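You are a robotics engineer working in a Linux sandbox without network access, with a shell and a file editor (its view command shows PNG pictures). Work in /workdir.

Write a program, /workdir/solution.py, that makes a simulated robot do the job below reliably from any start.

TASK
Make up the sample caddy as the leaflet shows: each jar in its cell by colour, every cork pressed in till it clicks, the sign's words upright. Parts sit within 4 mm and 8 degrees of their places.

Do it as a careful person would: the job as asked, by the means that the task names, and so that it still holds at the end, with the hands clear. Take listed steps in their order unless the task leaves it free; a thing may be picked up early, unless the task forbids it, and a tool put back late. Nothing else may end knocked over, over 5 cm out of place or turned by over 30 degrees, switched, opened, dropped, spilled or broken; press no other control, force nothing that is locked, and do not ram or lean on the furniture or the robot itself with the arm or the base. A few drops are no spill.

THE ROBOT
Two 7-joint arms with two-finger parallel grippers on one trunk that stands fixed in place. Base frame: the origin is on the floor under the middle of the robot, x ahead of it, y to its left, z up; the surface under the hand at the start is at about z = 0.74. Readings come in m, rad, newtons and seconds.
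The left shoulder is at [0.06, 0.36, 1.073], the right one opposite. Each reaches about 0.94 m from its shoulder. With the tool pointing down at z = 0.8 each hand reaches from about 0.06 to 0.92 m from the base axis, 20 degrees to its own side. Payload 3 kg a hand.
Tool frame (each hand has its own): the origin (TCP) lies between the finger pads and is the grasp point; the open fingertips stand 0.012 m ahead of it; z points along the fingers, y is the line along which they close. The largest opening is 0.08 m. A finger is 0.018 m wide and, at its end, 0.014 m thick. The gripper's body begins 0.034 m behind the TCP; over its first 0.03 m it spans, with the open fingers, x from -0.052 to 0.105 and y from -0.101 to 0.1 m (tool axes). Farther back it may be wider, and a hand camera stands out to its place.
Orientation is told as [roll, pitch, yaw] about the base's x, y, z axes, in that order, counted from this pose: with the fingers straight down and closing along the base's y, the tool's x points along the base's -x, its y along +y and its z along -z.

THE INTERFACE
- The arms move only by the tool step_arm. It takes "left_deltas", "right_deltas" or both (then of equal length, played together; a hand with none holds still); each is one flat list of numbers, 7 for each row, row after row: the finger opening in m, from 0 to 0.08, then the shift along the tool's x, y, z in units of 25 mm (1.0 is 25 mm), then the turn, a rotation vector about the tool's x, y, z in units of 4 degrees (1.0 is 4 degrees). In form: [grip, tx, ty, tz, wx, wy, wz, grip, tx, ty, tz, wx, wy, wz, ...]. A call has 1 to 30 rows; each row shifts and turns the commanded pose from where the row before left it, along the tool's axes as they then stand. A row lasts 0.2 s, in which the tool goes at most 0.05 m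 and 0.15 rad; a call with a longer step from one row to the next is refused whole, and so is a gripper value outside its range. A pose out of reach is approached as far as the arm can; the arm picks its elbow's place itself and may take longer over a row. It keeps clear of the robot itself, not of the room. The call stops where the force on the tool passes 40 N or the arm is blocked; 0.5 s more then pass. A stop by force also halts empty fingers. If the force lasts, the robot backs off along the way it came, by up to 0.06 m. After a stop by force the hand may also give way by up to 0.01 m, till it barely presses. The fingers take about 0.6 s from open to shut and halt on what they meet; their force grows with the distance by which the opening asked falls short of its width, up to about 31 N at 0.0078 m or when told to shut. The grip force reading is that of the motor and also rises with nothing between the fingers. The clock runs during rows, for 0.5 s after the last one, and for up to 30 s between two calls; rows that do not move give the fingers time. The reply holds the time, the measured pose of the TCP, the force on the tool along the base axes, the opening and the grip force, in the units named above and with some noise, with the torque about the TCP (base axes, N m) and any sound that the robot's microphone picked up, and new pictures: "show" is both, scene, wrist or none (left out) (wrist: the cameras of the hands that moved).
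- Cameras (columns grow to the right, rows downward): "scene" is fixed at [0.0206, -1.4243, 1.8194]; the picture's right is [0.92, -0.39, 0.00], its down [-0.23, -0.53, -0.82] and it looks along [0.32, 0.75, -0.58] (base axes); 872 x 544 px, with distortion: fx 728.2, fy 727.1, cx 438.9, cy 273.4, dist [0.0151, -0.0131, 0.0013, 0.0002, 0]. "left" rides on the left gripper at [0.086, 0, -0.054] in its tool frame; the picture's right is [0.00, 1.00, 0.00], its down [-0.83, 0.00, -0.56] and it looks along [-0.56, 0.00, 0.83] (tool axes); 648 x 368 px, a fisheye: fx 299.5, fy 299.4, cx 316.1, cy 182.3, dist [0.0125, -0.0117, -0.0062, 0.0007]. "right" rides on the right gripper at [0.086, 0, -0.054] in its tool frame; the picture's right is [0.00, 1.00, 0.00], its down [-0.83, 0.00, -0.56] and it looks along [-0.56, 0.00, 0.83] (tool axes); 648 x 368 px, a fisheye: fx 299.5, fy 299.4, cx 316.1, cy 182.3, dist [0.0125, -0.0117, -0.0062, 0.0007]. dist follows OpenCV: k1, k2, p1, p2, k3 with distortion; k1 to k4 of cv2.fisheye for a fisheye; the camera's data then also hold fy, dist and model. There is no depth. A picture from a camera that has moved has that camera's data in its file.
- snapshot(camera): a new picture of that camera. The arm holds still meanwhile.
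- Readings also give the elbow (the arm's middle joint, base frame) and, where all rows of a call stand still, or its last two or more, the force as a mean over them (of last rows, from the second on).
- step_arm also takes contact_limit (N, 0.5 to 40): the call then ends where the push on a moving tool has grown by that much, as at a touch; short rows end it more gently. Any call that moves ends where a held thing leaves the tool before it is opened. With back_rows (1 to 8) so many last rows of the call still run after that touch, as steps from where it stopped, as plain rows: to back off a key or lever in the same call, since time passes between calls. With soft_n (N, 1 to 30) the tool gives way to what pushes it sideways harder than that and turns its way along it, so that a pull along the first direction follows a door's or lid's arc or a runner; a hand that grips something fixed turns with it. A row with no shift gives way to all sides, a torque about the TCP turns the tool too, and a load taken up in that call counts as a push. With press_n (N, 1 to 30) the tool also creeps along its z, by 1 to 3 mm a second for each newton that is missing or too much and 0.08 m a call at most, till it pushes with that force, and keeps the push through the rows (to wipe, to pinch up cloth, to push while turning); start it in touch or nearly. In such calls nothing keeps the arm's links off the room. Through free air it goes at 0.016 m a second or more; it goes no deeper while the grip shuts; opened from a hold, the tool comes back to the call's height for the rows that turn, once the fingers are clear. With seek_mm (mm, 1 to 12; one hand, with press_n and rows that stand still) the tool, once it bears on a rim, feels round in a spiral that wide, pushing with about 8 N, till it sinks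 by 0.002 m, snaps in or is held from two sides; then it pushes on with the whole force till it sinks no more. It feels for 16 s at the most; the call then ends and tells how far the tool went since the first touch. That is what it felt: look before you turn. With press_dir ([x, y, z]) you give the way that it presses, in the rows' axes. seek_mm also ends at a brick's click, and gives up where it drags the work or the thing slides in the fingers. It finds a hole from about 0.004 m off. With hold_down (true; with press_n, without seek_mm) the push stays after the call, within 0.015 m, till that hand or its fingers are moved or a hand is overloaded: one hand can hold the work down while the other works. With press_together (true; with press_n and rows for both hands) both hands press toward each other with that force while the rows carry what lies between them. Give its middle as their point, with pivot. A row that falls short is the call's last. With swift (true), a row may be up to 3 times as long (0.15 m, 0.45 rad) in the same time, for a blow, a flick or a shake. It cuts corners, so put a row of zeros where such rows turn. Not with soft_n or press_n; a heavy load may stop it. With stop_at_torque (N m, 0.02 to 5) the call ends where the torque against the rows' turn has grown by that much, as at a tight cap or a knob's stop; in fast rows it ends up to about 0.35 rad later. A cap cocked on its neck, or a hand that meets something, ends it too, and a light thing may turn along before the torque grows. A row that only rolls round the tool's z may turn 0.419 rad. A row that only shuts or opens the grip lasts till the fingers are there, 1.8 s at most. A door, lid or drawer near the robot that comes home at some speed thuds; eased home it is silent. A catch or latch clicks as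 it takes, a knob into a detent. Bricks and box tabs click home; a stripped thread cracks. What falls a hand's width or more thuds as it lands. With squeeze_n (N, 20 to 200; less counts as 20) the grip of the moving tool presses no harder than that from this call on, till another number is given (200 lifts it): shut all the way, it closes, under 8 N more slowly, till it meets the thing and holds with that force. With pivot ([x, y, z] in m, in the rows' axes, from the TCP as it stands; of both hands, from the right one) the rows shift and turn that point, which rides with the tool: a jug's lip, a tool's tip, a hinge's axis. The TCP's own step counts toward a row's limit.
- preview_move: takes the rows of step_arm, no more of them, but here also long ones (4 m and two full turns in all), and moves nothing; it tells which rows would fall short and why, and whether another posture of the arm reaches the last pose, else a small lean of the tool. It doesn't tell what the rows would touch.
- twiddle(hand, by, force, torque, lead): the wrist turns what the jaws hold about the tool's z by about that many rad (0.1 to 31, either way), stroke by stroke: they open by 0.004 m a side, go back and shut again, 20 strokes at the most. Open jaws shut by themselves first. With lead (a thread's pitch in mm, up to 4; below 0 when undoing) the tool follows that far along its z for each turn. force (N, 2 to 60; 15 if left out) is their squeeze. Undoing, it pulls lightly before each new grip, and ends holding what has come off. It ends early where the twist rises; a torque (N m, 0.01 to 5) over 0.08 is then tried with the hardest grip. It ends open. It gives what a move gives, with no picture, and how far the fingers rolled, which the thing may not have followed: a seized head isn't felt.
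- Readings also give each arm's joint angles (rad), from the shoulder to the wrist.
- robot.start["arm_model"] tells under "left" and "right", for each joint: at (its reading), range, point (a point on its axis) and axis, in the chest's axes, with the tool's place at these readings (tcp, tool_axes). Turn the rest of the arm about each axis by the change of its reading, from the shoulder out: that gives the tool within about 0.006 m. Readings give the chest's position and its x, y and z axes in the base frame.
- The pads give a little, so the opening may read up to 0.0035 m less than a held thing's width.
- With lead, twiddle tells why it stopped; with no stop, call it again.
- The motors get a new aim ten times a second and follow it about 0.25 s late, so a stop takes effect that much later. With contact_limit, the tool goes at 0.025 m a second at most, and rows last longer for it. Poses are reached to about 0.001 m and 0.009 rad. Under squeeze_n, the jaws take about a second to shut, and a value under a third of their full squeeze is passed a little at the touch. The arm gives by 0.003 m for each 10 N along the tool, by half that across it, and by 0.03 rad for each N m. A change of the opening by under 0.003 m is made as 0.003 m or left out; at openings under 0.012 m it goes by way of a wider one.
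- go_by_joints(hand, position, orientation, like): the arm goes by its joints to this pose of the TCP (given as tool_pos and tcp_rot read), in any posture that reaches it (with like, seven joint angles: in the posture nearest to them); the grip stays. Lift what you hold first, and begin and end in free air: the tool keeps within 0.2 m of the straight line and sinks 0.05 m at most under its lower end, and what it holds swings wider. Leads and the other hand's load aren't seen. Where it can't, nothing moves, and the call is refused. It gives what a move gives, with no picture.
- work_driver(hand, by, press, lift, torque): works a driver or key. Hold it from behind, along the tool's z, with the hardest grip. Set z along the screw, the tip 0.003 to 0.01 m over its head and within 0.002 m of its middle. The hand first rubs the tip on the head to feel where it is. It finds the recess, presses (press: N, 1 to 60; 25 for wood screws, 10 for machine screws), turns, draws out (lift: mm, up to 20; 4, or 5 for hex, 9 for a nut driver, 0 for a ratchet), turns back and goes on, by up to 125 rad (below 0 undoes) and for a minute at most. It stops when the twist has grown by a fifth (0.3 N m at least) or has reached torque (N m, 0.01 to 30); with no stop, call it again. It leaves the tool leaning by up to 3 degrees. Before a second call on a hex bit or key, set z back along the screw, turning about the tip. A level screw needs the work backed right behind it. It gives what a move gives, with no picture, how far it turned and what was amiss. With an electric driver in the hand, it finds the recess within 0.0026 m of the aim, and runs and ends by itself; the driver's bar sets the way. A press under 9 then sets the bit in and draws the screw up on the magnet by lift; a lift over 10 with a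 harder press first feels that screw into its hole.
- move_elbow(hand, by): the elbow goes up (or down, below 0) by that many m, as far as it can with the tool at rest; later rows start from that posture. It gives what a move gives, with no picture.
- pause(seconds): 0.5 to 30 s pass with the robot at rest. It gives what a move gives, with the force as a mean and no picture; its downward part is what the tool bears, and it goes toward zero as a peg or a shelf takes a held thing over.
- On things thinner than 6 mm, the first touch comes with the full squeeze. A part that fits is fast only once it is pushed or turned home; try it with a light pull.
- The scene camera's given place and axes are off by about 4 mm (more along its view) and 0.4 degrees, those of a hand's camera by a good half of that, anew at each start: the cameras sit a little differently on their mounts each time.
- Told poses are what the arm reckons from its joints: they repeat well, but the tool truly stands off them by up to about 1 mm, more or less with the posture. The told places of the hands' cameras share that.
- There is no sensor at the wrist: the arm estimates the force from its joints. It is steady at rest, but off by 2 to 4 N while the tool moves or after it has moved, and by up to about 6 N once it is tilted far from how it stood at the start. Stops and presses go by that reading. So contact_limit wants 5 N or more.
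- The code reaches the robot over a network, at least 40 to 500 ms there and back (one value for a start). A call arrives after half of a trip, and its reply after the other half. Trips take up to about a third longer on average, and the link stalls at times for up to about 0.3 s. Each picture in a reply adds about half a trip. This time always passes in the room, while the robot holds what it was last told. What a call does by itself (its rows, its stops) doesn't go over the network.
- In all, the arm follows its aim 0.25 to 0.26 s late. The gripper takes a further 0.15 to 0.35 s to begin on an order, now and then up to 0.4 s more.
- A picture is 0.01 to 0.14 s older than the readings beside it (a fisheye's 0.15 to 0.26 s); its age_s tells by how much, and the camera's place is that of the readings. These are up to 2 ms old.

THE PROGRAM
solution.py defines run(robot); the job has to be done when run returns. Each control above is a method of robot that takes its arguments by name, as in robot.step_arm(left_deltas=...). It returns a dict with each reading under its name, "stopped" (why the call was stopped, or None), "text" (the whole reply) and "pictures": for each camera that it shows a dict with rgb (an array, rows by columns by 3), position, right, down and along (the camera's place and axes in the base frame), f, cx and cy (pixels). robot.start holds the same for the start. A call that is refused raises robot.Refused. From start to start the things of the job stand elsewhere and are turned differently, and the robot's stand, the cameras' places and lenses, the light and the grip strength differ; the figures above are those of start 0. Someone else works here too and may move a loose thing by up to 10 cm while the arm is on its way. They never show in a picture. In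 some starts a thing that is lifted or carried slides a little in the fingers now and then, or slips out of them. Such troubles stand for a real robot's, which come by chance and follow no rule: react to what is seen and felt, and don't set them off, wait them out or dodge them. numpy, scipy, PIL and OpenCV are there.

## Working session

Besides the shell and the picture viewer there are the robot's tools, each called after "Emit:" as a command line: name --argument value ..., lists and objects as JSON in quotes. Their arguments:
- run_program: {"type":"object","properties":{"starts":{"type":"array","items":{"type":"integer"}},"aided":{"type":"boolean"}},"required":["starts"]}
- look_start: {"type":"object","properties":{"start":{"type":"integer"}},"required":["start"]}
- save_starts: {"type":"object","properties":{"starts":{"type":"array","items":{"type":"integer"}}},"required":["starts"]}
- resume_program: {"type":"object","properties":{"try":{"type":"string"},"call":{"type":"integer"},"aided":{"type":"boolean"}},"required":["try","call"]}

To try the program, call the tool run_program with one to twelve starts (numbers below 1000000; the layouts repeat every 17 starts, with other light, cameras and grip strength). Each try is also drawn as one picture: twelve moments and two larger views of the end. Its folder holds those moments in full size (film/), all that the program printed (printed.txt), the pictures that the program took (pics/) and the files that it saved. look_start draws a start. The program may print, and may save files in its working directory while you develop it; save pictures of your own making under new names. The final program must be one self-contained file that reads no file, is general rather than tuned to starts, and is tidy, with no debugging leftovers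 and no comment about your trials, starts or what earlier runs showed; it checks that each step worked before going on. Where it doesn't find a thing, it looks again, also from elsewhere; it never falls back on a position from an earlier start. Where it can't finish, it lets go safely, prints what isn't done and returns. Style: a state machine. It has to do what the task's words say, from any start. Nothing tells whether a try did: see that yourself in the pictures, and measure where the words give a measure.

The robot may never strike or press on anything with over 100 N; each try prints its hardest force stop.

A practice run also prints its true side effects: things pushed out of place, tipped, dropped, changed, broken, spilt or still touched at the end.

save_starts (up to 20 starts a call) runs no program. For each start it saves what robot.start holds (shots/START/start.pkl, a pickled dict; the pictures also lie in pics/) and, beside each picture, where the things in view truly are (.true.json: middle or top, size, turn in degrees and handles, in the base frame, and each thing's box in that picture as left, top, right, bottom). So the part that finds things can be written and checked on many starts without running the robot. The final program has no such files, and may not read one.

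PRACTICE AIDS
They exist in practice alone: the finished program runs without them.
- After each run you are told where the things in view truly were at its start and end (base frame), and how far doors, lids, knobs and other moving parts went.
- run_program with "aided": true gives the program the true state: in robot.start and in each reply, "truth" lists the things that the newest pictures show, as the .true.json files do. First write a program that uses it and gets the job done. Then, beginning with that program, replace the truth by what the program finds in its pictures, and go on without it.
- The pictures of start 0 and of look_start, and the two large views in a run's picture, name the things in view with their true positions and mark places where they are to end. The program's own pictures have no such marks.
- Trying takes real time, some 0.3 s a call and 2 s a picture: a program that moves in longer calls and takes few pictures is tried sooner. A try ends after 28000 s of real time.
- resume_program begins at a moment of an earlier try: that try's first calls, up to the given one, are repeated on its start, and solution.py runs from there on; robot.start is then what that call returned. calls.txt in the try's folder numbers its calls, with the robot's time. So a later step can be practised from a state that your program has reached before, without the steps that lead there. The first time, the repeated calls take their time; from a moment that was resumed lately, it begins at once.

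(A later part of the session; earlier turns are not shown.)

```bash
cd /workdir; cat src/j_retriever.py; cat src/k_job.py
```

```text
# ------------------------------------------------------------------ taking up what has fallen

# How far from upright a hand may lean, and so a plate, when that is taken by its top edge.
SLANT = 48

# The tool's pose over a lying spoon's bed, from which the hand can stand it up.
SPOON_SLANT = tool_pose((0, -0.0135, 0.0148), -90, 45, 90)


def bed(part):
    """The level frame on the ground under a fallen part's middle; the part's top points along its -y."""
    return shift(*part.centre[:2], lowest([(FIGURES[part.shape], part.pose)])) @ turn(Z, heading(part.pose[:3, 0]))


def pinched_width(shape):
    return 0.010 if shape is SPOON else shape.height


class Retriever(Worker):
    """The skills that get a fallen plate or the spoon back into a hand."""

    def can_touch(self, arm, part, pose, width):
        return self.can_grasp(arm, moved(pose, 0.005 * Z), width + 0.012, part)

    def pinches(self, arm, part, there):
        """The tool's free poses over a bed that take a lying divider by its long edges, or the spoon by its handle."""
        if part.shape is SPOON:
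            grips = [tool_pose((0, y, FINGERTIPS), yaw) for y in (-0.005, 0.02) for yaw in (90, -90)]
        else:
            grips = [tool_pose((x, 0, FINGERTIPS), yaw) for x in (0, 0.02, -0.02, 0.04, -0.04) for yaw in (0, 180)]
        return [grip for grip in grips if self.can_touch(arm, part, there @ grip, pinched_width(part.shape))]

    def touch(self, arm, pose):
        """Comes down on a pose, and stops at the first touch."""
        self.fly(arm, moved(pose, 0.014 * Z))
        arm.creep(moved(pose, -0.003 * Z), 7, 0.0015)

    def grip_fallen(self, arm, part, hold, widths):
        """Shuts the fingers on a part, or else lets go of it again."""
        opening = arm.opening
        arm.jaws(0.0)
        if not widths[0] < arm.width < widths[1]:
            arm.jaws(opening)
            arm.go(backed(arm.aim))
            self.scene.empty_spots.append(part.centre)
            raise part.missed("did not come between the fingers")
        arm.take(part, hold)

    def pinch(self, arm, part, grip):
        width = pinched_width(part.shape)
        grasp, arm.opening = bed(part) @ grip, width + 0.012
        self.touch(arm, grasp)
        self.grip_fallen(arm, part, inverse(grasp) @ part.pose, (width - 0.005, width + 0.003))

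    def take_fallen(self, arm, part):
        """Takes a part so that it can be put in, if it lies well for that; tells whether it does."""
        rise = angle(part.pose[:3, 2], Z) - SLANT
        if part.shape is SPOON and rise > 0:
            if not self.can_touch(arm, part, bed(part) @ SPOON_SLANT, 0.014):
                return False
            self.pinch(arm, part, SPOON_SLANT)
            return True
        for aside, flip in itertools.product((0, 0.025, -0.025), (0, 180)):
            grip = turn(Z, flip) @ shift(aside * (part.shape in DIVIDERS), 0, 0) @ usual_grip(part.shape, arm.outward)
            if self.scoop(arm, part, grip, rise) if rise > 8 else self.take_standing(arm, part, grip):
                arm.take(part, arm.hold @ turn(Z, flip))
                return True
        return False

    def take_standing(self, arm, part, grip):
        if not self.can_grasp(arm, part.pose @ grip, 0.024, part):
            return False
        arm.opening = 0.024
        self.fly(arm, backed(part.pose @ grip))
        self.close_on(arm, part, part.pose @ grip, (0.001, 0.013))
        return True

    def scoop(self, arm, part, grip, rise):
        """Gets a finger under a plate's free top edge, and lifts that as the fingers shut."""
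        top, raised, opening = (0, 0, part.shape.height), part.pose @ turn(X, -rise), 0.05

        def tool(degrees, below):
            edge = apply(part.pose @ turn(X, -degrees), top) - apply(raised, top)
            return moved(raised @ grip, edge + raised[:3, 1] * (opening / 2 - 0.0015 - below))

        under = tool(0, 0.003)
        if not self.can_grasp(arm, under, opening, part, 0.001):
            return False
        arm.opening = opening
        self.fly(arm, backed(under))
        arm.go(backed(under, 0.025))
        if not arm.creep(under):
            raise part.missed("has no room for a finger under it")
        arm.go(tool(max(0, rise - math.degrees(0.35 * opening / part.shape.height)), 0), step=0.01)
        self.grip_fallen(arm, part, inverse(grip), PLATE_WIDTHS)
        return True

    def carry(self, arm, part, beds):
        """Lays a divider or the spoon on one of the beds; tells whether there was a way to."""
        grips, width = self.pinches(arm, part, bed(part)), pinched_width(part.shape)
        for there, grip in ((there, grip) for there in (beds if grips else ()) for grip in grips):
            if self.can_touch(arm, part, there @ grip, width):
                self.pinch(arm, part, grip)
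                self.touch(arm, there @ grip)
                arm.release(width + 0.012)
                arm.go(moved(arm.aim, 0.05 * Z))
                return True
        return False

    def slide(self, arm, part, routes):
        """Drags a part under the fingertips along the first free one of some routes of beds; tells whether there was one."""
        here, figure, obstacles = bed(part), FIGURES[part.shape], self.fixtures(part)
        lifted = moved(part.pose, 0.001 * Z)
        least = min(0, gap((figure, lifted), obstacles)) - 0.002
        for route, yaw in itertools.product(routes, (0, 180) if part.shape is SPOON else (90, -90)):
            grip = tool_pose((0, 0, 2 * (part.centre[2] - origin(here)[2])), yaw)
            tips = [levelled(each, origin(here)[2]) @ grip for each in (here, *route)]
            way, lying = arm.way(tips, 0.01, 0.06), inverse(tips[0]) @ lifted
            if any(gap((figure, pose @ lying), obstacles) < least for pose in way):
                continue
            for lean in (0, 20, -20):
                wrist = shift(0, 0, -0.00015 * abs(lean)) @ turn(Y, lean) @ shift(0, 0, -FINGERTIPS)
                if all(self.can_touch(arm, part, pose @ wrist, 0.04) for pose in tips + way[::6]):
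                    arm.opening = 0.052
                    self.touch(arm, tips[0] @ wrist)
                    lift = origin(arm.aim) - origin(tips[0] @ wrist)
                    arm.press(8, [arm.aim] * 4 + [moved(pose @ wrist, lift) for pose in way])
                    part.pose = arm.pose @ inverse(wrist) @ lying
                    arm.aim = placed(arm.aim, origin(arm.pose))
                    arm.go(moved(arm.aim, 0.05 * Z))
                    return True
        return False

    def walls(self):
        """Frames at the foot of the caddy's ends and back, with their y pointing away from it."""
        return [self.scene.caddy.pose @ turn(Z, yaw) @ shift(0, out, 0) for yaw, out in ((90, 0.098), (-90, 0.098), (0, 0.065))]

    def lifting_arc(self, arm, wall):
        """The way on which the fingers' sides raise the sign from a wall's foot until it leans on it, or None."""
        corners = [(SIGN.height + 0.025) * Y] + [
            (SIGN.height - 0.003 - 0.00005 * degrees) * turn(X, degrees)[:3, 1] for degrees in (0, 5, 12, 25, 40, 55, 70, 85, 94)]
        for yaw in (-90, 90):
            arc = [wall @ frame(corner) @ turn(X, 3) @ tool_pose((0, 0.009, FINGERTIPS), yaw) for corner in corners]
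            if all(self.can_touch(arm, self.scene.sign, pose, 0.048) for pose in arc):
                return arc
        return None


# ------------------------------------------------------------------ the job

class State(enum.Enum):
    """Each state is run by the method of Job that bears its name."""
    SURVEY = enum.auto()
    BRING_CADDY = enum.auto()
    CALIBRATE = enum.auto()
    FETCH_RACK = enum.auto()
    LIFT_SIGN = enum.auto()
    CHOOSE = enum.auto()
    UNRACK = enum.auto()
    FIND = enum.auto()
    PICK_CORK = enum.auto()
    MAKE_WAY = enum.auto()
    TAKE = enum.auto()
    STAND_UP = enum.auto()
    INSERT = enum.auto()
    PRESS = enum.auto()
    CHECK = enum.auto()
    FIND_FALLEN = enum.auto()
    RETRIEVE = enum.auto()
    LAY_OUT = enum.auto()
    TIP_UP = enum.auto()
    DRAG = enum.auto()
    RETURN_RACK = enum.auto()
    RECOVER = enum.auto()
    GIVE_UP = enum.auto()
    FINISH = enum.auto()
    END = enum.auto()


class Job(Retriever):
    WORK_SPOT = (0.40, 0.02)
    RACK_WITHIN = 0.845
    PATIENCE = 10
    TIME_LIMIT = 3000

    def __init__(self, robot):
        super().__init__(robot)
        self.part, self.arm = None, self.right
        self.rack_trail, self.surveys = [], 0
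        self.resume, self.troubles, self.given_up = None, collections.Counter(), set()

    def run(self):
        state = State.SURVEY
        while state is not State.END:
            try:
                state = getattr(self, state.name.lower())()
            except Trouble as trouble:
                state = self.after(trouble, state)

    def after(self, trouble, state):
        """The state that follows a trouble."""
        if state in (State.SURVEY, State.BRING_CADDY, State.CALIBRATE):
            self.resume = State.SURVEY
        elif state in (State.FETCH_RACK, State.LIFT_SIGN, State.RETURN_RACK):
            self.resume = state
        elif state is not State.RECOVER:
            self.resume = State.CHOOSE
        self.troubles[self.resume, self.part] += 1
        if self.troubles[self.resume, self.part] <= self.PATIENCE:
            return State.RECOVER
        print(f"Giving up: {trouble}.")
        return State.GIVE_UP if self.resume is State.CHOOSE and state is not State.GIVE_UP else State.FINISH

    def holder(self, thing):
        return next((arm for arm in self.rig.arms if arm.load is thing), None)

    def idle_arm(self, point):
        """Of the hands that are empty, the one whose shoulder is nearest to a point."""
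        return min(self.rig.arms, key=lambda arm: (arm.load is not None, np.linalg.norm(arm.shoulder - point)))

    def look_for(self, spot):
        """Two looks at a spot, by an empty hand."""
        arm = self.idle_arm(spot)
        self.make_room(arm)
        arm.opening = 0.08
        return self.look_about(arm, spot)

    def usual_arms(self, thing):
        """Jars stand on the left and all else on the right."""
        return (self.left, self.right) if thing.shape is JAR else (self.right, self.left)

    # ---- making ready

    def survey(self):
        scene = self.scene
        scene.overview = views = self.look_over(self.surveys)
        self.surveys += 1
        scene.area = find_table(views)
        if scene.area is None:
            raise Trouble("the table is not seen")
        (rack_score, rack), (board_score, board) = find_boards(views, scene.area)
        caddy_score, caddy = find_caddy(views, scene.area)
        if rack_score < 0.45 or caddy_score < 0.55:
            raise Trouble("the caddy or the rack is not seen")
        scene.set_rack(rack)
        scene.set_caddy(caddy)
        self.rack_trail = [origin(rack)]
        scene.room = [(room_shape(scene.area), np.eye(4))]
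        scene.see_leaflet(views)
        scene.boards = [board] if board_score > 0.4 else []
        for jar in scene.jars.values():
            scene.see_jar(jar, views)
        return State.BRING_CADDY

    def work_place(self):
        """A free place for the caddy near the middle, not close under a shoulder and well away from jars that lie."""
        scene = self.scene
        for room in ((0.08, 0.125), (0.072, 0.108)):
            spots = free_spots(scene.overview, (0.30, 0.56, -0.36, 0.36), room, self.WORK_SPOT)
            if len(spots):
                cost = np.linalg.norm(spots[:, :2] - self.WORK_SPOT, axis=1)
                for arm in self.rig.arms:
                    cost += 3 * np.maximum(0, 0.39 - np.linalg.norm((spots - arm.shoulder)[:, :2], axis=1))
                for jar in scene.jars.values():
                    if jar.sure and angle(jar.pose[:3, 2], Z) > 40:
                        cost += 2 * np.maximum(0, 0.14 - CADDY.distance(apply(turn(Z, 90), jar.centre - spots)))
                return frame(spots[cost.argmin()]) @ turn(Z, -90)
        raise Trouble("there is no room for the caddy")

    def bring_caddy(self):
        """Sets the caddy down where both hands reach it, with the sign's slot at the back."""
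        scene, caddy = self.scene, self.scene.caddy
        if (abs(wrapped(heading(caddy.pose[:3, 0]) + 90)) < 10 and origin(caddy.pose)[0] < 0.47
                and abs(origin(caddy.pose)[1]) < 0.15):
            return State.CALIBRATE
        goal = self.work_place()
        options = []
        for arm, wall, flip, tilt in itertools.product(self.rig.arms, (-0.060, 0.0525), (0, 180), (0, 15, -15)):
            grip = face_grip((0.008, wall, CADDY_TOP - 0.008), flip, tilt)
            if arm.reaches(goal @ grip) and self.can_grasp(arm, caddy.pose @ grip, 0.05, caddy):
                options.append((-abs(tilt) - 100 * max(0.68, arm.stretch(caddy.pose @ grip))
                                - 0.01 * abs(arm.wrist_turn(goal @ grip)), (arm, grip)))
        if not options:
            raise Trouble("the caddy offers no grip")
        arm, grip = best(options)[1]
        self.make_room(arm)
        arm.opening = 0.05
        scene.see_caddy(self.fly(arm, backed(caddy.pose @ grip, 0.09), look=True))
        self.close_on(arm, caddy, caddy.pose @ grip, (0.006, 0.028))
        start, end = arm.aim, goal @ inverse(arm.hold)
        across = moved(start, origin(goal) - origin(caddy.pose))
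        for height in (0.042, 0.08):
            route = [moved(pose, height * Z) for pose in (start, across, end)]
            if min(gap((CADDY, pose @ arm.hold), scene.bodies(caddy)) for pose in arm.way(route, 0.02)) > 0.008:
                break
        arm.creep(route[0], 30)
        arm.go(*route[1:], moved(end, 0.012 * Z), step=0.025)
        arm.creep(moved(end, -0.001 * Z), 14)
        arm.release(0.05)
        arm.go(backed(arm.aim))
        scene.set_caddy(goal)
        return State.CALIBRATE

    def calibrate(self):
        """Each camera learns how it sits on its hand, from three looks at the caddy."""
        scene, caddy = self.scene, self.scene.caddy
        for arm in sorted(self.rig.arms, key=lambda each: np.linalg.norm(origin(each.aim) - caddy.centre)):
            self.make_room(arm)
            arm.opening = 0.08
            views = []
            for yaw in (150, 75, -10):
                views += self.fly(arm, looking_at(apply(caddy.pose, (0, 0, CADDY_TOP)), -yaw * arm.outward, 0.17), True)
            rough = settle(CADDY, caddy.pose, views, 0.012, (-3, 0, 3))[1]
            mount, pose = fit_mount(CADDY, rough, views)
            if min(match(CADDY, pose, [view])[0] for view in views) < 0.72:
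                raise Trouble("the looks at the caddy disagree")
            arm.mount = mount
            scene.set_caddy(pose)
        return State.FETCH_RACK

    def fetch_rack(self):
        """Draws the rack near if the sign stands out of reach."""
        spot = origin(self.scene.rack.pose)
        if spot[0] > self.RACK_WITHIN:
            self.slide_rack([np.r_[self.RACK_WITHIN - 0.01, spot[1:]]])
        return State.LIFT_SIGN

    def lift_sign(self):
        """The sign stands in the way of a hand that takes the dividers, so it is picked up early."""
        sign = self.scene.sign
        if sign.in_rack is not None:
            self.make_room(self.right)
            self.take_from_rack(sign, usual_grip(SIGN, self.right.outward), PLATE_WIDTHS)
            self.draw_out(self.right, 0.035)
        return State.CHOOSE

    # ---- a part's way into the caddy

    def choose(self):
        """The next part in the leaflet's order has its turn, but a sign that has fallen is first got out of the way."""
        scene = self.scene
        waiting = [part for part in scene.parts if part.stage is not Stage.DONE and part not in self.given_up]
        if not waiting:
            self.part = None
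            return State.RETURN_RACK
        empty_handed = not any(arm.load for arm in self.rig.arms)
        self.part = part = scene.sign if empty_handed and scene.sign in waiting else waiting[0]
        if self.rig.reply["time_s"] > self.TIME_LIMIT:
            return State.GIVE_UP
        if self.holder(part):
            self.arm = self.holder(part)
            return State.INSERT
        if part.stage is not Stage.LOOSE:
            return State.PRESS
        if part.in_rack is not None:
            return State.UNRACK
        if part.shape not in (JAR, CORK):
            return State.RETRIEVE if part.sure else State.FIND_FALLEN
        if part.sure:
            return State.TAKE
        return State.PICK_CORK if part.shape is CORK and part.pose is None and scene.loose_corks else State.FIND

    def unrack(self):
        part, self.arm = self.part, self.right
        part.insertions = 0
        self.free(self.arm)
        spoon = part.shape is SPOON
        self.take_from_rack(part, usual_grip(part.shape, self.arm.outward), (0.002, 0.013) if spoon else PLATE_WIDTHS)
        self.draw_out(self.arm, 0.035 if spoon else 0.02)
        return State.INSERT

    def find(self):
        """Looks for a jar or a cork: first about the place where it was, then over the table, each time from elsewhere."""
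        scene, part = self.scene, self.part
        if part.pose is not None:
            spot, part.pose = np.r_[part.centre[:2], TABLE + 0.02], None
            views = self.look_for(spot)
        else:
            arm = self.usual_arms(part)[part.searches % 3 == 2]
            self.free(arm)
            part.searches += 1
            views = self.look_over_side(arm, part.searches - 1)
        if part.shape is JAR:
            scene.see_jar(part, views)
        else:
            scene.see_corks(views)
        if not part.sure and not (part.shape is CORK and scene.loose_corks):
            raise Trouble(f"the {part.name} is not found")
        return State.CHOOSE

    def pick_cork(self):
        """Any cork fits any jar, so the likeliest one that is plain to grip comes next."""
        corks = self.scene.loose_corks
        cork = next((cork for arm, cork in itertools.product(self.usual_arms(self.part), corks)
                     if self.round_grip(arm, cork)), corks[0])
        corks.remove(cork)
        self.part.seen_at(cork.pose)
        return State.TAKE

    def make_way(self):
        """Gets at a jar or a cork that is far off or hemmed in, if need be by sliding the rack aside."""
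        scene, part = self.scene, self.part
        self.arm = arm = min(self.rig.arms, key=lambda each: np.linalg.norm(each.shoulder - part.centre))
        self.free(arm)
        views = self.look_about(arm, part.centre, 0.2)
        scene.see_leaflet(views)
        scene.see_round(part, views)
        part.hard_grips += 1
        in_the_way = not self.round_grip(arm, part) and (
            scene.on_rack(part) or part.hard_grips > 1 or not self.cramped_grip(arm, part))
        if in_the_way and (trail := self.way_for_rack(arm, part)):
            start = origin(scene.rack.pose)
            riders = [thing for thing in (part, *scene.loose_corks) if scene.on_rack(thing)]
            self.rack_trail += [start, trail[0]]
            self.slide_rack(trail)
            for thing in riders:
                thing.pose = moved(thing.pose, origin(scene.rack.pose) - start)
            self.free(arm)
        self.take_round(arm, part)
        return State.STAND_UP

    def take(self):
        part = self.part
        part.insertions = 0
        arm = next((each for each in self.usual_arms(part) if self.round_grip(each, part)), None)
        if arm is None:
            return State.MAKE_WAY
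        self.arm = arm
        self.free(arm)
        self.take_round(arm, part)
        return State.STAND_UP if angle(part.pose[:3, 2], Z) > 12 else State.INSERT

    def stand_up(self):
        """A jar or a cork that is held aslant is set down, to be taken anew from above."""
        self.set_down(self.arm)
        self.part.set_downs += 1
        if self.part.set_downs > 3:
            raise Trouble(f"the {self.part.name} does not stand up")
        return State.CHOOSE

    def insert(self):
        scene, arm, part = self.scene, self.arm, self.part
        self.make_room(arm)
        if part.shape is CORK:
            part.seat = inverse(scene.caddy.pose) @ scene.jars[part.colour].pose @ ON_JAR
        seat = self.seat_of(arm, part)
        if seat is None or (part.shape in (JAR, CORK) and part.insertions > 1):
            return State.STAND_UP
        if part.shape in DIVIDERS and part.insertions:
            self.square_up(arm, part)
        home = self.hover(arm, part, seat)
        part.insertions, part.presses, self.rig.clicked = part.insertions + 1, 0, False
        if part is scene.sign:
            self.start_in_slot(arm, part, home)
        else:
            self.line_up(arm, moved(home, part.entry * Z))
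        self.sink(arm, part, home)
        arm.release(arm.width + 0.01)
        part.stage = Stage.PUT_IN
        arm.go(backed(arm.aim, 0.05) if part is scene.spoon else moved(arm.aim, 0.05 * Z))
        return State.PRESS

    def press(self):
        """Dividers and corks are pressed home; the other parts sink by their weight."""
        part = self.part
        if part.stage is Stage.PUT_IN and part.shape in (*DIVIDERS, CORK):
            part.presses += 1
            height = self.tamp(self.arm, part, 30 if part.shape is CORK else 10 * part.presses)
            part.pose = moved(self.scene.caddy.pose @ part.seat, height * Z)
            if height < -0.004:
                part.stage = Stage.LOOSE
                raise part.missed("is not in its place")
            if height > 0.0025 or (part.shape is CORK and not self.rig.clicked and part.presses < 3):
                part.stage = Stage.PUT_IN if part.presses < 3 else Stage.LOOSE
                raise Trouble(f"the {part.name} is not home")
        part.stage = Stage.PRESSED
        return State.CHECK

    def check(self):
        """Looks whether the part sits in its place."""
        scene, arm, part = self.scene, self.arm, self.part
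        arm.opening = 0.08
        part.pose = scene.caddy.pose @ part.seat
        for yaws in ((-40, -20, 0), (20, 40, 0), (-90, -110, -70)):
            views = self.look_at(arm, part.centre, [yaw * arm.outward for yaw in yaws], 0.17)
            scene.see_caddy(views)
            score, pose = settle(part.shape, part.pose, views, 0.004, others=scene.near(part))
            if score > 0.45:
                part.pose, part.stage = pose, Stage.DONE
                return State.CHOOSE
        part.stage = Stage.LOOSE
        raise part.missed("is not in its place")

    # ---- a plate or the spoon that has fallen

    def find_fallen(self):
        """Looks about the place where the part was lost, then all round that; corks nearby have to be known too."""
        scene, part = self.scene, self.part
        spot = np.r_[part.centre[:2], TABLE + 0.02] + 0.13 * (part.searches > 0) * turn(Z, 137 * part.searches)[:3, 0]
        part.searches += 1
        views = self.look_for(spot)
        scene.see_fallen(part, views, spot, 0.1)
        part.searches = 0
        if any(cork.stage is Stage.LOOSE for cork in scene.corks):
            scene.see_corks(views)
        return State.RETRIEVE

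    def retrieve(self):
        """Measures the part from close by, and takes it if it lies well for that."""
        scene, part = self.scene, self.part
        self.arm = arm = self.idle_arm(part.centre) if part is scene.sign else self.right
        self.free(arm)
        arm.opening = 0.08
        scene.see_fallen(part, self.look_about(arm, part.centre, 0.2), part.centre, 0.033)
        if self.take_fallen(arm, part):
            part.shifts, part.insertions = 0, int(part.shape in DIVIDERS)
            self.draw_out(arm, 0.035)
            return State.CHOOSE
        part.shifts += 1
        if part.shifts > self.PATIENCE:
            raise Trouble(f"the {part.name} offers no grip")
        return State.TIP_UP if part is scene.sign else State.LAY_OUT

    def lay_out(self):
        """Lays a divider on the caddy's end with its top edge jutting out, or the spoon where a hand has room."""
        arm, part = self.arm, self.part
        if part.shape is SPOON:
            beds = (frame(spot) @ turn(Z, yaw) for spot in self.spare_spots(arm, part, 0.055) for yaw in range(-90, 270, 30))
            beds = (each for each in beds if self.can_touch(arm, part, each @ SPOON_SLANT, 0.03))
        else:
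            beds = [self.scene.caddy.pose @ shift(0.094, y, CADDY_TOP) @ turn(Z, 90) for y in (0.012, 0, -0.012)]
        return State.RETRIEVE if self.carry(arm, part, beds) else State.DRAG

    def tip_up(self):
        """Stands the sign up against the caddy, if it lies with its foot at a wall."""
        arm, sign = self.arm, self.part
        for wall in self.walls():
            foot = inverse(wall) @ sign.pose
            along, out, up = origin(foot)
            if abs(along) < 0.025 and -0.01 < out < 0.025 and up < 0.01 and angle(foot[:3, 2], Y) < 12:
                wall = wall @ shift(along, 0, 0)
                if arc := self.lifting_arc(arm, wall):
                    break
        else:
            return State.DRAG
        arm.opening = 0.06
        self.touch(arm, moved(arc[0], wall[:3, 1] * (out - 0.012)))
        lift = (origin(arm.aim) - origin(arc[0])) * Z
        arm.go(*[moved(pose, lift) for pose in arc[1:]], step=0.004)
        arm.go(moved(arm.aim, 0.015 * wall[:3, 1]), moved(arm.aim, 0.015 * wall[:3, 1] + 0.05 * Z), step=0.01)
        sign.pose = wall @ shift(0, 0.002, 0) @ turn(X, 6)
        return State.RETRIEVE

    def drag(self):
        """Drags the sign to a wall of the caddy; where that cannot be done, any part is dragged toward more room."""
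        arm, part = self.arm, self.part
        here, routes = bed(part), []
        for wall in self.walls() * (part.shape is SIGN):
            if self.lifting_arc(arm, wall):
                before, goal = (wall @ shift(0, SIGN.height / 2 + out, 0) @ turn(Z, 180) for out in (0.04, 0.008))
                corner = origin(here) * (1, 0, 1) + origin(before) * Y
                routes += [[*detour, before, goal] for detour in ([], [placed(before, corner)], [placed(here, corner)])]
        routes.sort(key=lambda route: np.linalg.norm(origin(route[-1]) - origin(here)))
        nudges = [moved(here, far * turn(Z, toward)[:3, 0]) for far in (0.05, 0.1) for toward in range(0, 360, 45)]
        nudges.sort(key=lambda there: (part.shape is SIGN or not self.pinches(arm, part, there),
                                       np.linalg.norm(origin(there)[:2] - (0.5, 0.25 * arm.outward))))
        if not self.slide(arm, part, routes + [[there] for there in nudges]):
            raise part.missed("cannot be moved")
        return State.RETRIEVE

    # ---- troubles, and the end

    def recover(self):
        """Gets the hands clear, and looks anew for the caddy or the rack if they have moved."""
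        scene = self.scene
        for arm in self.rig.arms:
            if arm.load in (scene.caddy, scene.rack):
                arm.creep(moved(arm.aim, Z * (TABLE - lowest([arm.load.body]) - 0.002)), 14)
                arm.release(0.032)
            if origin(arm.aim)[2] < 0.93:
                arm.creep(moved(arm.aim, 0.05 * Z), 25)
        if self.resume is not State.SURVEY:
            for thing, height, update in ((scene.caddy, TABLE, scene.set_caddy), (scene.rack, BOARD, scene.set_rack)):
                if not thing.sure:
                    score, pose = scan(thing.shape, levelled(thing.pose, height), self.look_for(thing.centre))
                    if score < 0.35:
                        raise Trouble(f"the {thing.name} is not found")
                    update(pose)
        return self.resume

    def give_up(self):
        """Leaves a part out, and a jar's cork with it, and goes on with the rest."""
        self.given_up |= {self.part} | {cork for cork in self.scene.corks if cork.colour == self.part.colour}
        if self.holder(self.part):
            self.set_down(self.holder(self.part))
        return State.CHOOSE

    def return_rack(self):
        if np.linalg.norm(self.rack_trail[0] - origin(self.scene.rack.pose)) > 0.02:
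            self.slide_rack(self.rack_trail[::-1])
        return State.FINISH

    def finish(self):
        missing = [part.name for part in self.scene.parts if part.stage is not Stage.DONE]
        if missing:
            print("Not done:", ", ".join(missing))
        for arm in self.rig.arms:
            with contextlib.suppress(Trouble):
                if arm.load:
                    self.set_down(arm)
                self.park(arm)
        return State.END


def run(robot):
    Job(robot).run()
```

```bash
cd /workdir; cat src/a_geom.py src/b_shapes.py src/c_parts.py
```

```text
"""Makes up the sample caddy as the leaflet shows it.

The job is a state machine (class Job): survey the table, bring the caddy within reach
of both arms, then put in the dividers, the jars, the corks, the spoon and the sign.
Things are found by laying their known edges over the pictures of the hand cameras.
Poses are 4 x 4 matrices in the base frame; lengths are in m, angles in degrees unless
they belong to a rotation vector or a joint.
"""
import collections
import contextlib
import copy
import enum
import functools
import itertools
import math

import cv2
import numpy as np
from scipy.optimize import minimize
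from scipy.spatial.transform import Rotation

cv2.setNumThreads(1)


# ------------------------------------------------------------------ poses

X, Y, Z = np.eye(3)


def unit(vectors):
    vectors = np.asarray(vectors, float)
    return vectors / (np.linalg.norm(vectors, axis=-1, keepdims=True) + 1e-12)


def rotation(vector):
    return cv2.Rodrigues(np.asarray(vector, float))[0]


def rotation_vector(matrix):
    return Rotation.from_matrix(matrix).as_rotvec()


def frame(position=(0, 0, 0), axes=np.eye(3)):
    pose = np.eye(4)
    pose[:3, :3], pose[:3, 3] = axes, position
    return pose


def shift(x, y, z):
    return frame((x, y, z))


def turn(axis, degrees):
    return frame(axes=rotation(np.asarray(axis) * math.radians(degrees)))


def inverse(pose):
    return frame(-pose[:3, :3].T @ pose[:3, 3], pose[:3, :3].T)


def apply(pose, points):
    return np.asarray(points, float) @ pose[:3, :3].T + pose[:3, 3]


def origin(pose):
    return pose[:3, 3]


def moved(pose, offset):
    return frame(origin(pose) + offset, pose[:3, :3])


def placed(pose, position):
    return frame(position, pose[:3, :3])


def levelled(pose, height):
    """The pose set flat at a height."""
    return shift(*origin(pose)[:2], height) @ turn(Z, heading(pose[:3, 0]))


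def swing_between(a, b):
    """The least turn that takes one direction to another."""
    return turn(unit(np.cross(a, b)), angle(a, b))


def heading(vector):
    return math.degrees(math.atan2(vector[1], vector[0]))


def angle(a, b):
    return math.degrees(math.acos(np.clip(unit(a) @ unit(b), -1, 1)))


def wrapped(degrees):
    return (degrees + 180) % 360 - 180


def grid(reach, step):
    """Offsets that fill a box of the given half sizes."""
    lines = [np.arange(-round(r / step), round(r / step) + 1) * step for r in reach]
    return np.stack(np.meshgrid(*lines, indexing="ij"), -1).reshape(-1, 3)


def tool_pose(position, yaw=0.0, lean=0.0, toward=0.0):
    """The fingers point down, turned by yaw, their tips then swung toward a heading."""
    swing = turn(Z, toward) @ turn(Y, -lean) @ turn(Z, -toward)
    return placed(swing @ turn(Z, yaw) @ turn(Y, 180), position)


# ------------------------------------------------------------------ shapes

def box(xs, ys, zs):
    return np.array([sorted(xs), sorted(ys), sorted(zs)], float).T


def path(*corners):
    return list(zip(corners, corners[1:]))


def rectangle(xs, ys, z):
    (x0, x1), (y0, y1) = xs, ys
    return path((x0, y0, z), (x1, y0, z), (x1, y1, z), (x0, y1, z), (x0, y0, z))


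def box_edges(solid):
    """The top rim and the upright edges of a box that stands on something."""
    xs, ys, (bottom, top) = solid.T
    return rectangle(xs, ys, top) + [((x, y, bottom), (x, y, top)) for x in xs for y in ys]


def circle(x, y, z, radius):
    return path(*[(x + radius * math.cos(a), y + radius * math.sin(a), z)
                  for a in np.linspace(0, 2 * math.pi, 17)])


def along_lines(lines, step):
    """Points spread over straight lines, and the direction of the line at each."""
    points, directions = [np.zeros((0, 3))], [np.zeros((0, 3))]
    for start, end in np.array(lines, float).reshape(-1, 2, 3):
        count = max(1, round(np.linalg.norm(end - start) / step))
        points.append(start + np.outer(np.arange(1, count + 1) / (count + 1), end - start))
        directions.append(np.tile(unit(end - start), (count, 1)))
    return np.vstack(points), np.vstack(directions)


class Blocks:
    """A shape made of boxes, with the straight edges that show in a picture."""

    def __init__(self, boxes, lines=(), step=0.005):
        self.boxes = np.array(boxes)
        self.points, self.directions = along_lines(lines, step)
        low, high = self.boxes[:, 0].min(0), self.boxes[:, 1].max(0)
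        self.centre, self.radius = (low + high) / 2, np.linalg.norm(high - low) / 2

    def skin(self):
        wires = sum((box_edges(b) + rectangle(*b.T[:2], b[0, 2]) for b in self.boxes), [])
        return np.vstack([along_lines(wires, 0.012)[0], [start for start, _ in wires]])

    def outline(self, eye):
        shown = ~self.hides(self.points, eye, -0.0002)
        return self.points[shown], self.directions[shown]

    def hides(self, points, eye, margin):
        rays = (eye - points)[:, None] + 1e-12
        low = (self.boxes[:, 0] - margin - points[:, None]) / rays
        high = (self.boxes[:, 1] + margin - points[:, None]) / rays
        enter, leave = np.minimum(low, high).max(2), np.maximum(low, high).min(2)
        return ((enter < leave) & (leave > 0) & (leave < 1)).any(1)

    def distance(self, points):
        out = np.maximum(self.boxes[:, 0] - points[:, None], points[:, None] - self.boxes[:, 1])
        return (np.linalg.norm(np.maximum(out, 0), axis=2) + np.minimum(out.max(2), 0)).min(1)


class Plate(Blocks):
    """A thin plate that stands on its long edge, along x; it shows its rim, or edge-on both faces."""

    def __init__(self, length, height, bevel=0.0):
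        self.length, self.height = length, height
        super().__init__([box((-length / 2, length / 2), (-0.0015, 0.0015), (0, height))])
        self.centre = np.array([0, 0, height / 2])
        rim = path(*[(x * length / 2, 0, z * height)
                     for x, z in ((-1, 0), (1, 0), (1, 1), (-1, 1), (-1, 0))])
        self.points, self.directions = along_lines(rim, 0.003)
        self.normals = np.cross(Y, self.directions)
        self.corners = Blocks(self.boxes, [((x, 0.001, max(z, bevel)), (x, -0.001, max(z, bevel)))
                                           for (x, _, z), _ in rim], 0.0002)

    def outline(self, eye):
        side = 0.0015 * Y * np.sign(eye[1])
        facing = ((eye - self.points) * self.normals).sum(1, keepdims=True) > 0
        points = self.points + np.where(facing, -side, side)
        if abs(eye[1]) > 0.01:
            return points, self.directions
        facing = facing[:, 0]
        corners, across = self.corners.outline(eye)
        return (np.vstack([self.points[facing] + 0.0015 * Y, self.points[facing] - 0.0015 * Y, corners]),
                np.vstack([self.directions[facing]] * 2 + [across]))


class Figure(Blocks):
    """How a flat thing shows when it lies: its rim in several pieces, and lines along which it is marked or plain.

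    All are given as chains of (x, z) corners.
    """

    def __init__(self, thickness, pieces, marked, plain):
        def lines(chains):
            return [line for chain in chains for line in path(*[(x, 0, z) for x, z in chain])]

        x, _, z = np.reshape(lines(sum(pieces, [])), (-1, 3)).T
        solid = box((x.min(), x.max()), (-thickness / 2, thickness / 2), (0, z.max()))
        super().__init__([solid], lines(sum(pieces, [])), 0.003)
        self.pieces = [Figure(thickness, [piece], [], []) for piece in pieces] if pieces[1:] else []
        self.marked, self.plain = (along_lines(lines(chains), 0.003)[0] for chains in (marked, plain))

    def outline(self, eye):
        return self.points, self.directions


class Lathe:
    """A round shape about z, given by its profile and the rings (radius, height) that show."""

    def __init__(self, profile, rings, step=0.003):
        self.radii, self.heights = np.array(profile, float).T
        self.height, self.width = self.heights[-1], 2 * self.radii.max()
        self.centre = np.array([0, 0, self.height / 2])
        self.radius = math.hypot(self.height, self.width) / 2
        flank, slope = along_lines(path(*[(r, 0, z) for r, z in profile]), step)
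        steep = slope[:, 2] > 0.6
        self.flank, self.slope = flank[steep], slope[steep]
        spots = np.array([(r, z, a) for r, z in rings
                          for a in np.arange(0, 2 * math.pi - 1e-6, 2 * math.pi / round(5 * r / step))])
        r, z, a = spots.T
        self.points = np.c_[r * np.cos(a), r * np.sin(a), z]
        self.directions = np.c_[-np.sin(a), np.cos(a), 0 * a]
        self.skin = np.array([start for r, z in profile for start, _ in circle(0, 0, z, r)])

    def outline(self, eye):
        (r, _, z), (dr, _, dz) = self.flank.T, self.slope.T
        cosine = (r + dr / dz * (eye[2] - z)) / (math.hypot(eye[0], eye[1]) + 1e-9)
        r, z, dr, dz, cosine = (np.tile(v[abs(cosine) < 0.9], 2) for v in (r, z, dr, dz, cosine))
        a = math.atan2(eye[1], eye[0]) + np.arccos(cosine) * np.repeat([1, -1], len(r) // 2)
        points = np.vstack([self.points, np.c_[r * np.cos(a), r * np.sin(a), z]])
        directions = np.vstack([self.directions, np.c_[dr * np.cos(a), dr * np.sin(a), dz]])
        shown = ~self.hides(points, eye, -0.0003)
        return points[shown], directions[shown]

    def hides(self, points, eye, margin):
        rays = unit(eye - points)
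        nearest = ((self.centre - points) * rays).sum(1, keepdims=True)
        steps = np.maximum(nearest - self.radius, 0) + self.radius * np.linspace(0.04, 2, 20)
        probes = points[:, None] + steps[..., None] * rays[:, None]
        return (self.distance(probes) < margin).any(1)

    def distance(self, points):
        z = points[..., 2]
        out = np.hypot(points[..., 0], points[..., 1]) - np.interp(z, self.heights, self.radii)
        beyond = np.maximum(-z, z - self.height)
        return np.where((out > 0) & (beyond > 0), np.hypot(out, beyond), np.maximum(out, beyond))


def lowest(bodies):
    return min(apply(pose, shape.skin)[:, 2].min() for shape, pose in bodies)


def gap(body, others):
    """The least distance between a (shape, pose) pair and other such pairs, 0.05 m at most."""
    shape, pose = body
    least = 0.05
    for other, other_pose in others:
        relative = inverse(pose) @ other_pose
        if shape.distance(apply(relative, other.centre)[None])[0] < other.radius + least:
            least = min(least, shape.distance(apply(relative, other.skin)).min(),
                        other.distance(apply(inverse(relative), shape.skin)).min())
    return least


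# ------------------------------------------------------------------ the things of the job

TABLE = 0.740
BOARD = 0.748

# The caddy's frame lies on the table under its middle: x toward the spoon, y toward the sign.
CADDY_FLOOR, CADDY_TOP = 0.014, 0.044
CAVITY_X, CAVITY_Y = (-0.088, 0.056), (-0.055, 0.040)
CAVITY_MIDDLE = (-0.016, -0.0075)
CELL_PITCH = 0.049
SLOT_MIDDLE = (-0.016, 0.056)
SPOON_HOLE = (0.080, -0.0075)

# The leaflet's view from above: (column from the spoon's end, row from the sign's side).
CELLS = {"red": (0, 0), "yellow": (1, 0), "green": (2, 0),
         "blue": (0, 1), "orange": (1, 1), "purple": (2, 1)}

LEAFLET_LEAN = 28
TABLE_COLOUR = (60, 81, 66)

# Middle and half width of the hue in degrees, then the ranges of saturation and value.
COLOURS = {
    "red": (1, 12, (0.50, 1), (0.12, 1)),
    "orange": (23, 8, (0.68, 1), (0.25, 1)),
    "yellow": (49, 10, (0.62, 1), (0.20, 1)),
    "green": (118, 22, (0.39, 1), (0.10, 1)),
    "blue": (222, 18, (0.35, 1), (0.12, 1)),
    "purple": (277, 28, (0.22, 1), (0.10, 1)),
    "tan": (34, 12, (0.20, 0.66), (0.25, 1)),
    "wood": (29, 14, (0.28, 0.8), (0.10, 1)),
    "table": (137, 40, (0.13, 0.45), (0.08, 1)),
    "white": (0, 180, (0, 0.2), (0.3, 1)),
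    "dark": (0, 180, (0, 0.35), (0, 0.22)),
}


def caddy_shape():
    xs, ys, up = (-0.098, 0.098), (-0.065, 0.065), (0, CADDY_TOP)
    walls = [box(xs, ys, (0, CADDY_FLOOR))]
    walls += [box(xs, pair, up) for pair in zip(ys, CAVITY_Y)]
    walls += [box(pair, ys, up) for pair in zip(xs, CAVITY_X)]
    (x, y), half = SLOT_MIDDLE, np.array([-1, 1])
    lines = rectangle(xs, ys, CADDY_TOP) + rectangle(CAVITY_X, CAVITY_Y, CADDY_TOP)
    lines += rectangle(x + 0.0655 * half, y + 0.0019 * half, CADDY_TOP)
    lines += rectangle(CAVITY_X, CAVITY_Y, CADDY_FLOOR) + circle(*SPOON_HOLE, CADDY_TOP, 0.0055)
    return Blocks(walls, lines)


def rack_shape():
    """The rack's frame lies on its board under the sign, with the axes of the plates."""
    rails = [box((-0.083, 0.083), (y - 0.009, y + 0.009), (0, height))
             for y, height in ((0, 0.025), (-0.045, 0.012), (-0.09, 0.012), (-0.135, 0.012))]
    solids = rails + [box((0.133, 0.167), (-0.067, -0.033), (0, 0.025))]
    board = box((-0.10, 0.20), (-0.305, 0.025), (TABLE - BOARD, 0))
    return Blocks(solids + [board], sum(map(box_edges, solids + [board]), []), 0.008)


def leaflet_shape():
    """The sheet's rim, its printed border and the easel's foot; the frame leans with it, at its lower left corner."""
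    lines = [((0, y, 0), apply(turn(Y, -LEAFLET_LEAN), (0.12, y, 0))) for y in (0, -0.42)]
    for inset in (0, 0.01):
        lines += path((0, -inset, 0.3), (0, -inset, inset), (0, inset - 0.42, inset), (0, inset - 0.42, 0.3))
    return Blocks([box((0, 0.25), (-0.42, 0), (0, 0.42))], lines, 0.008)


def plate_figure(plate, marked, plain):
    xs, zs = (-plate.length / 2, plate.length / 2), (0, plate.height)
    return Figure(0.003, [[[(x, z) for x in xs] for z in zs], [[(x, z) for z in zs] for x in xs]], marked, plain)


def divider_figure(plate, notches, low, high):
    """A divider is plain but for its notches."""
    ends = (-plate.length / 2, *notches, plate.length / 2)
    return plate_figure(plate, [[(x, low), (x, high)] for x in notches],
                        [[(a + 0.008, z), (b - 0.008, z)] for a, b in zip(ends, ends[1:]) for z in (0.01, 0.02, 0.03)])


def spoon_figure():
    handle = [(-0.005, 0.077), (-0.005, 0.002), (0, -0.001), (0.005, 0.002), (0.005, 0.077)]
    bowl = [(0.0125 * math.sin(a), 0.0945 - 0.016 * math.cos(a)) for a in np.linspace(0, 2 * math.pi, 25)]
    return Figure(0.010, [[handle], [bowl]], [bowl], [[(x, 0.01), (x, 0.07)] for x in (-0.017, 0.017)])


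@functools.lru_cache(maxsize=None)
def hand_shape(opening_mm):
    """The fingers, the gripper's body, its camera and the wrist, in the tool frame."""
    solids = [box((-0.034, 0.034), (-0.103, 0.103), (-0.11, -0.034)),
              box((0.034, 0.105), (-0.02, 0.02), (-0.08, -0.036)),
              box((-0.052, 0.052), (-0.052, 0.052), (-0.26, -0.055))]
    for side in (-1, 1):
        for across, zs in (((0, 0.0145), (-0.007, 0.012)), ((0.004, 0.023), (-0.014, -0.003)),
                           ((0.010, 0.036), (-0.034, -0.011))):
            solids.append(box((-0.009, 0.009), side * (np.add(across, opening_mm / 2000)), zs))
    return Blocks(solids)


CADDY = caddy_shape()
RACK = rack_shape()
JAR_BOARD = Blocks([RACK.boxes[-1]], box_edges(RACK.boxes[-1]), 0.008)
LEAFLET = leaflet_shape()
LONG_DIVIDER = Plate(0.151, 0.040, 0.002)
SHORT_DIVIDER = Plate(0.102, 0.040, 0.002)
DIVIDERS = (LONG_DIVIDER, SHORT_DIVIDER)
SIGN = Plate(0.130, 0.115)
JAR = Lathe([(0.0198, 0), (0.0213, 0.002), (0.0213, 0.0405), (0.0155, 0.0465), (0.0155, 0.060)],
            [(0.0208, 0.0005), (0.0155, 0.060), (0.0123, 0.060)])
CORK = Lathe([(0.0112, 0), (0.012, 0.009), (0.016, 0.0091), (0.016, 0.0215), (0.0147, 0.023)],
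             [(0.0112, 0), (0.0158, 0.0091), (0.0155, 0.0225)], 0.0025)
SPOON = Lathe([(0.002, 0), (0.005, 0.004), (0.005, 0.075), (0.012, 0.085), (0.012, 0.099), (0.003, 0.109)],
              [(0.003, 0.001)])
ON_JAR = shift(0, 0, 0.051)
FINGERTIPS = 0.012
PLATE_WIDTHS = (0.001, 0.005)

# The leans from upright at which round things come to rest.
TILTS = {JAR: (0, 20, 90), CORK: (0, 20, 62, 92, 180)}

FIGURES = {
    LONG_DIVIDER: divider_figure(LONG_DIVIDER, (-CELL_PITCH / 2, CELL_PITCH / 2), 0.019, 0.038),
    SHORT_DIVIDER: divider_figure(SHORT_DIVIDER, (0,), 0.002, 0.021),
    SIGN: plate_figure(SIGN, *([[(-0.048, z), (0.048, z)] for z in zs] for zs in ((0.093, 0.101), (0.014, 0.035, 0.055)))),
    SPOON: spoon_figure(),
}

# The heights at which a fallen plate may lie: the table, a board, the rails, the caddy, dividers, corks.
LEVELS = (TABLE, BOARD, BOARD + 0.012, BOARD + 0.025, TABLE + CADDY_TOP, BOARD + 0.040, TABLE + 0.088)

# How near to its seat the hand takes a part at most, and how near shows that the part has gone in.
DEPTHS = {LONG_DIVIDER: (0.0, 0.010), SHORT_DIVIDER: (0.016, 0.019), JAR: (-0.001, 0.012),
          CORK: (0.0, 0.0055), SPOON: (-0.002, 0.005), SIGN: (-0.002, 0.005)}
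```

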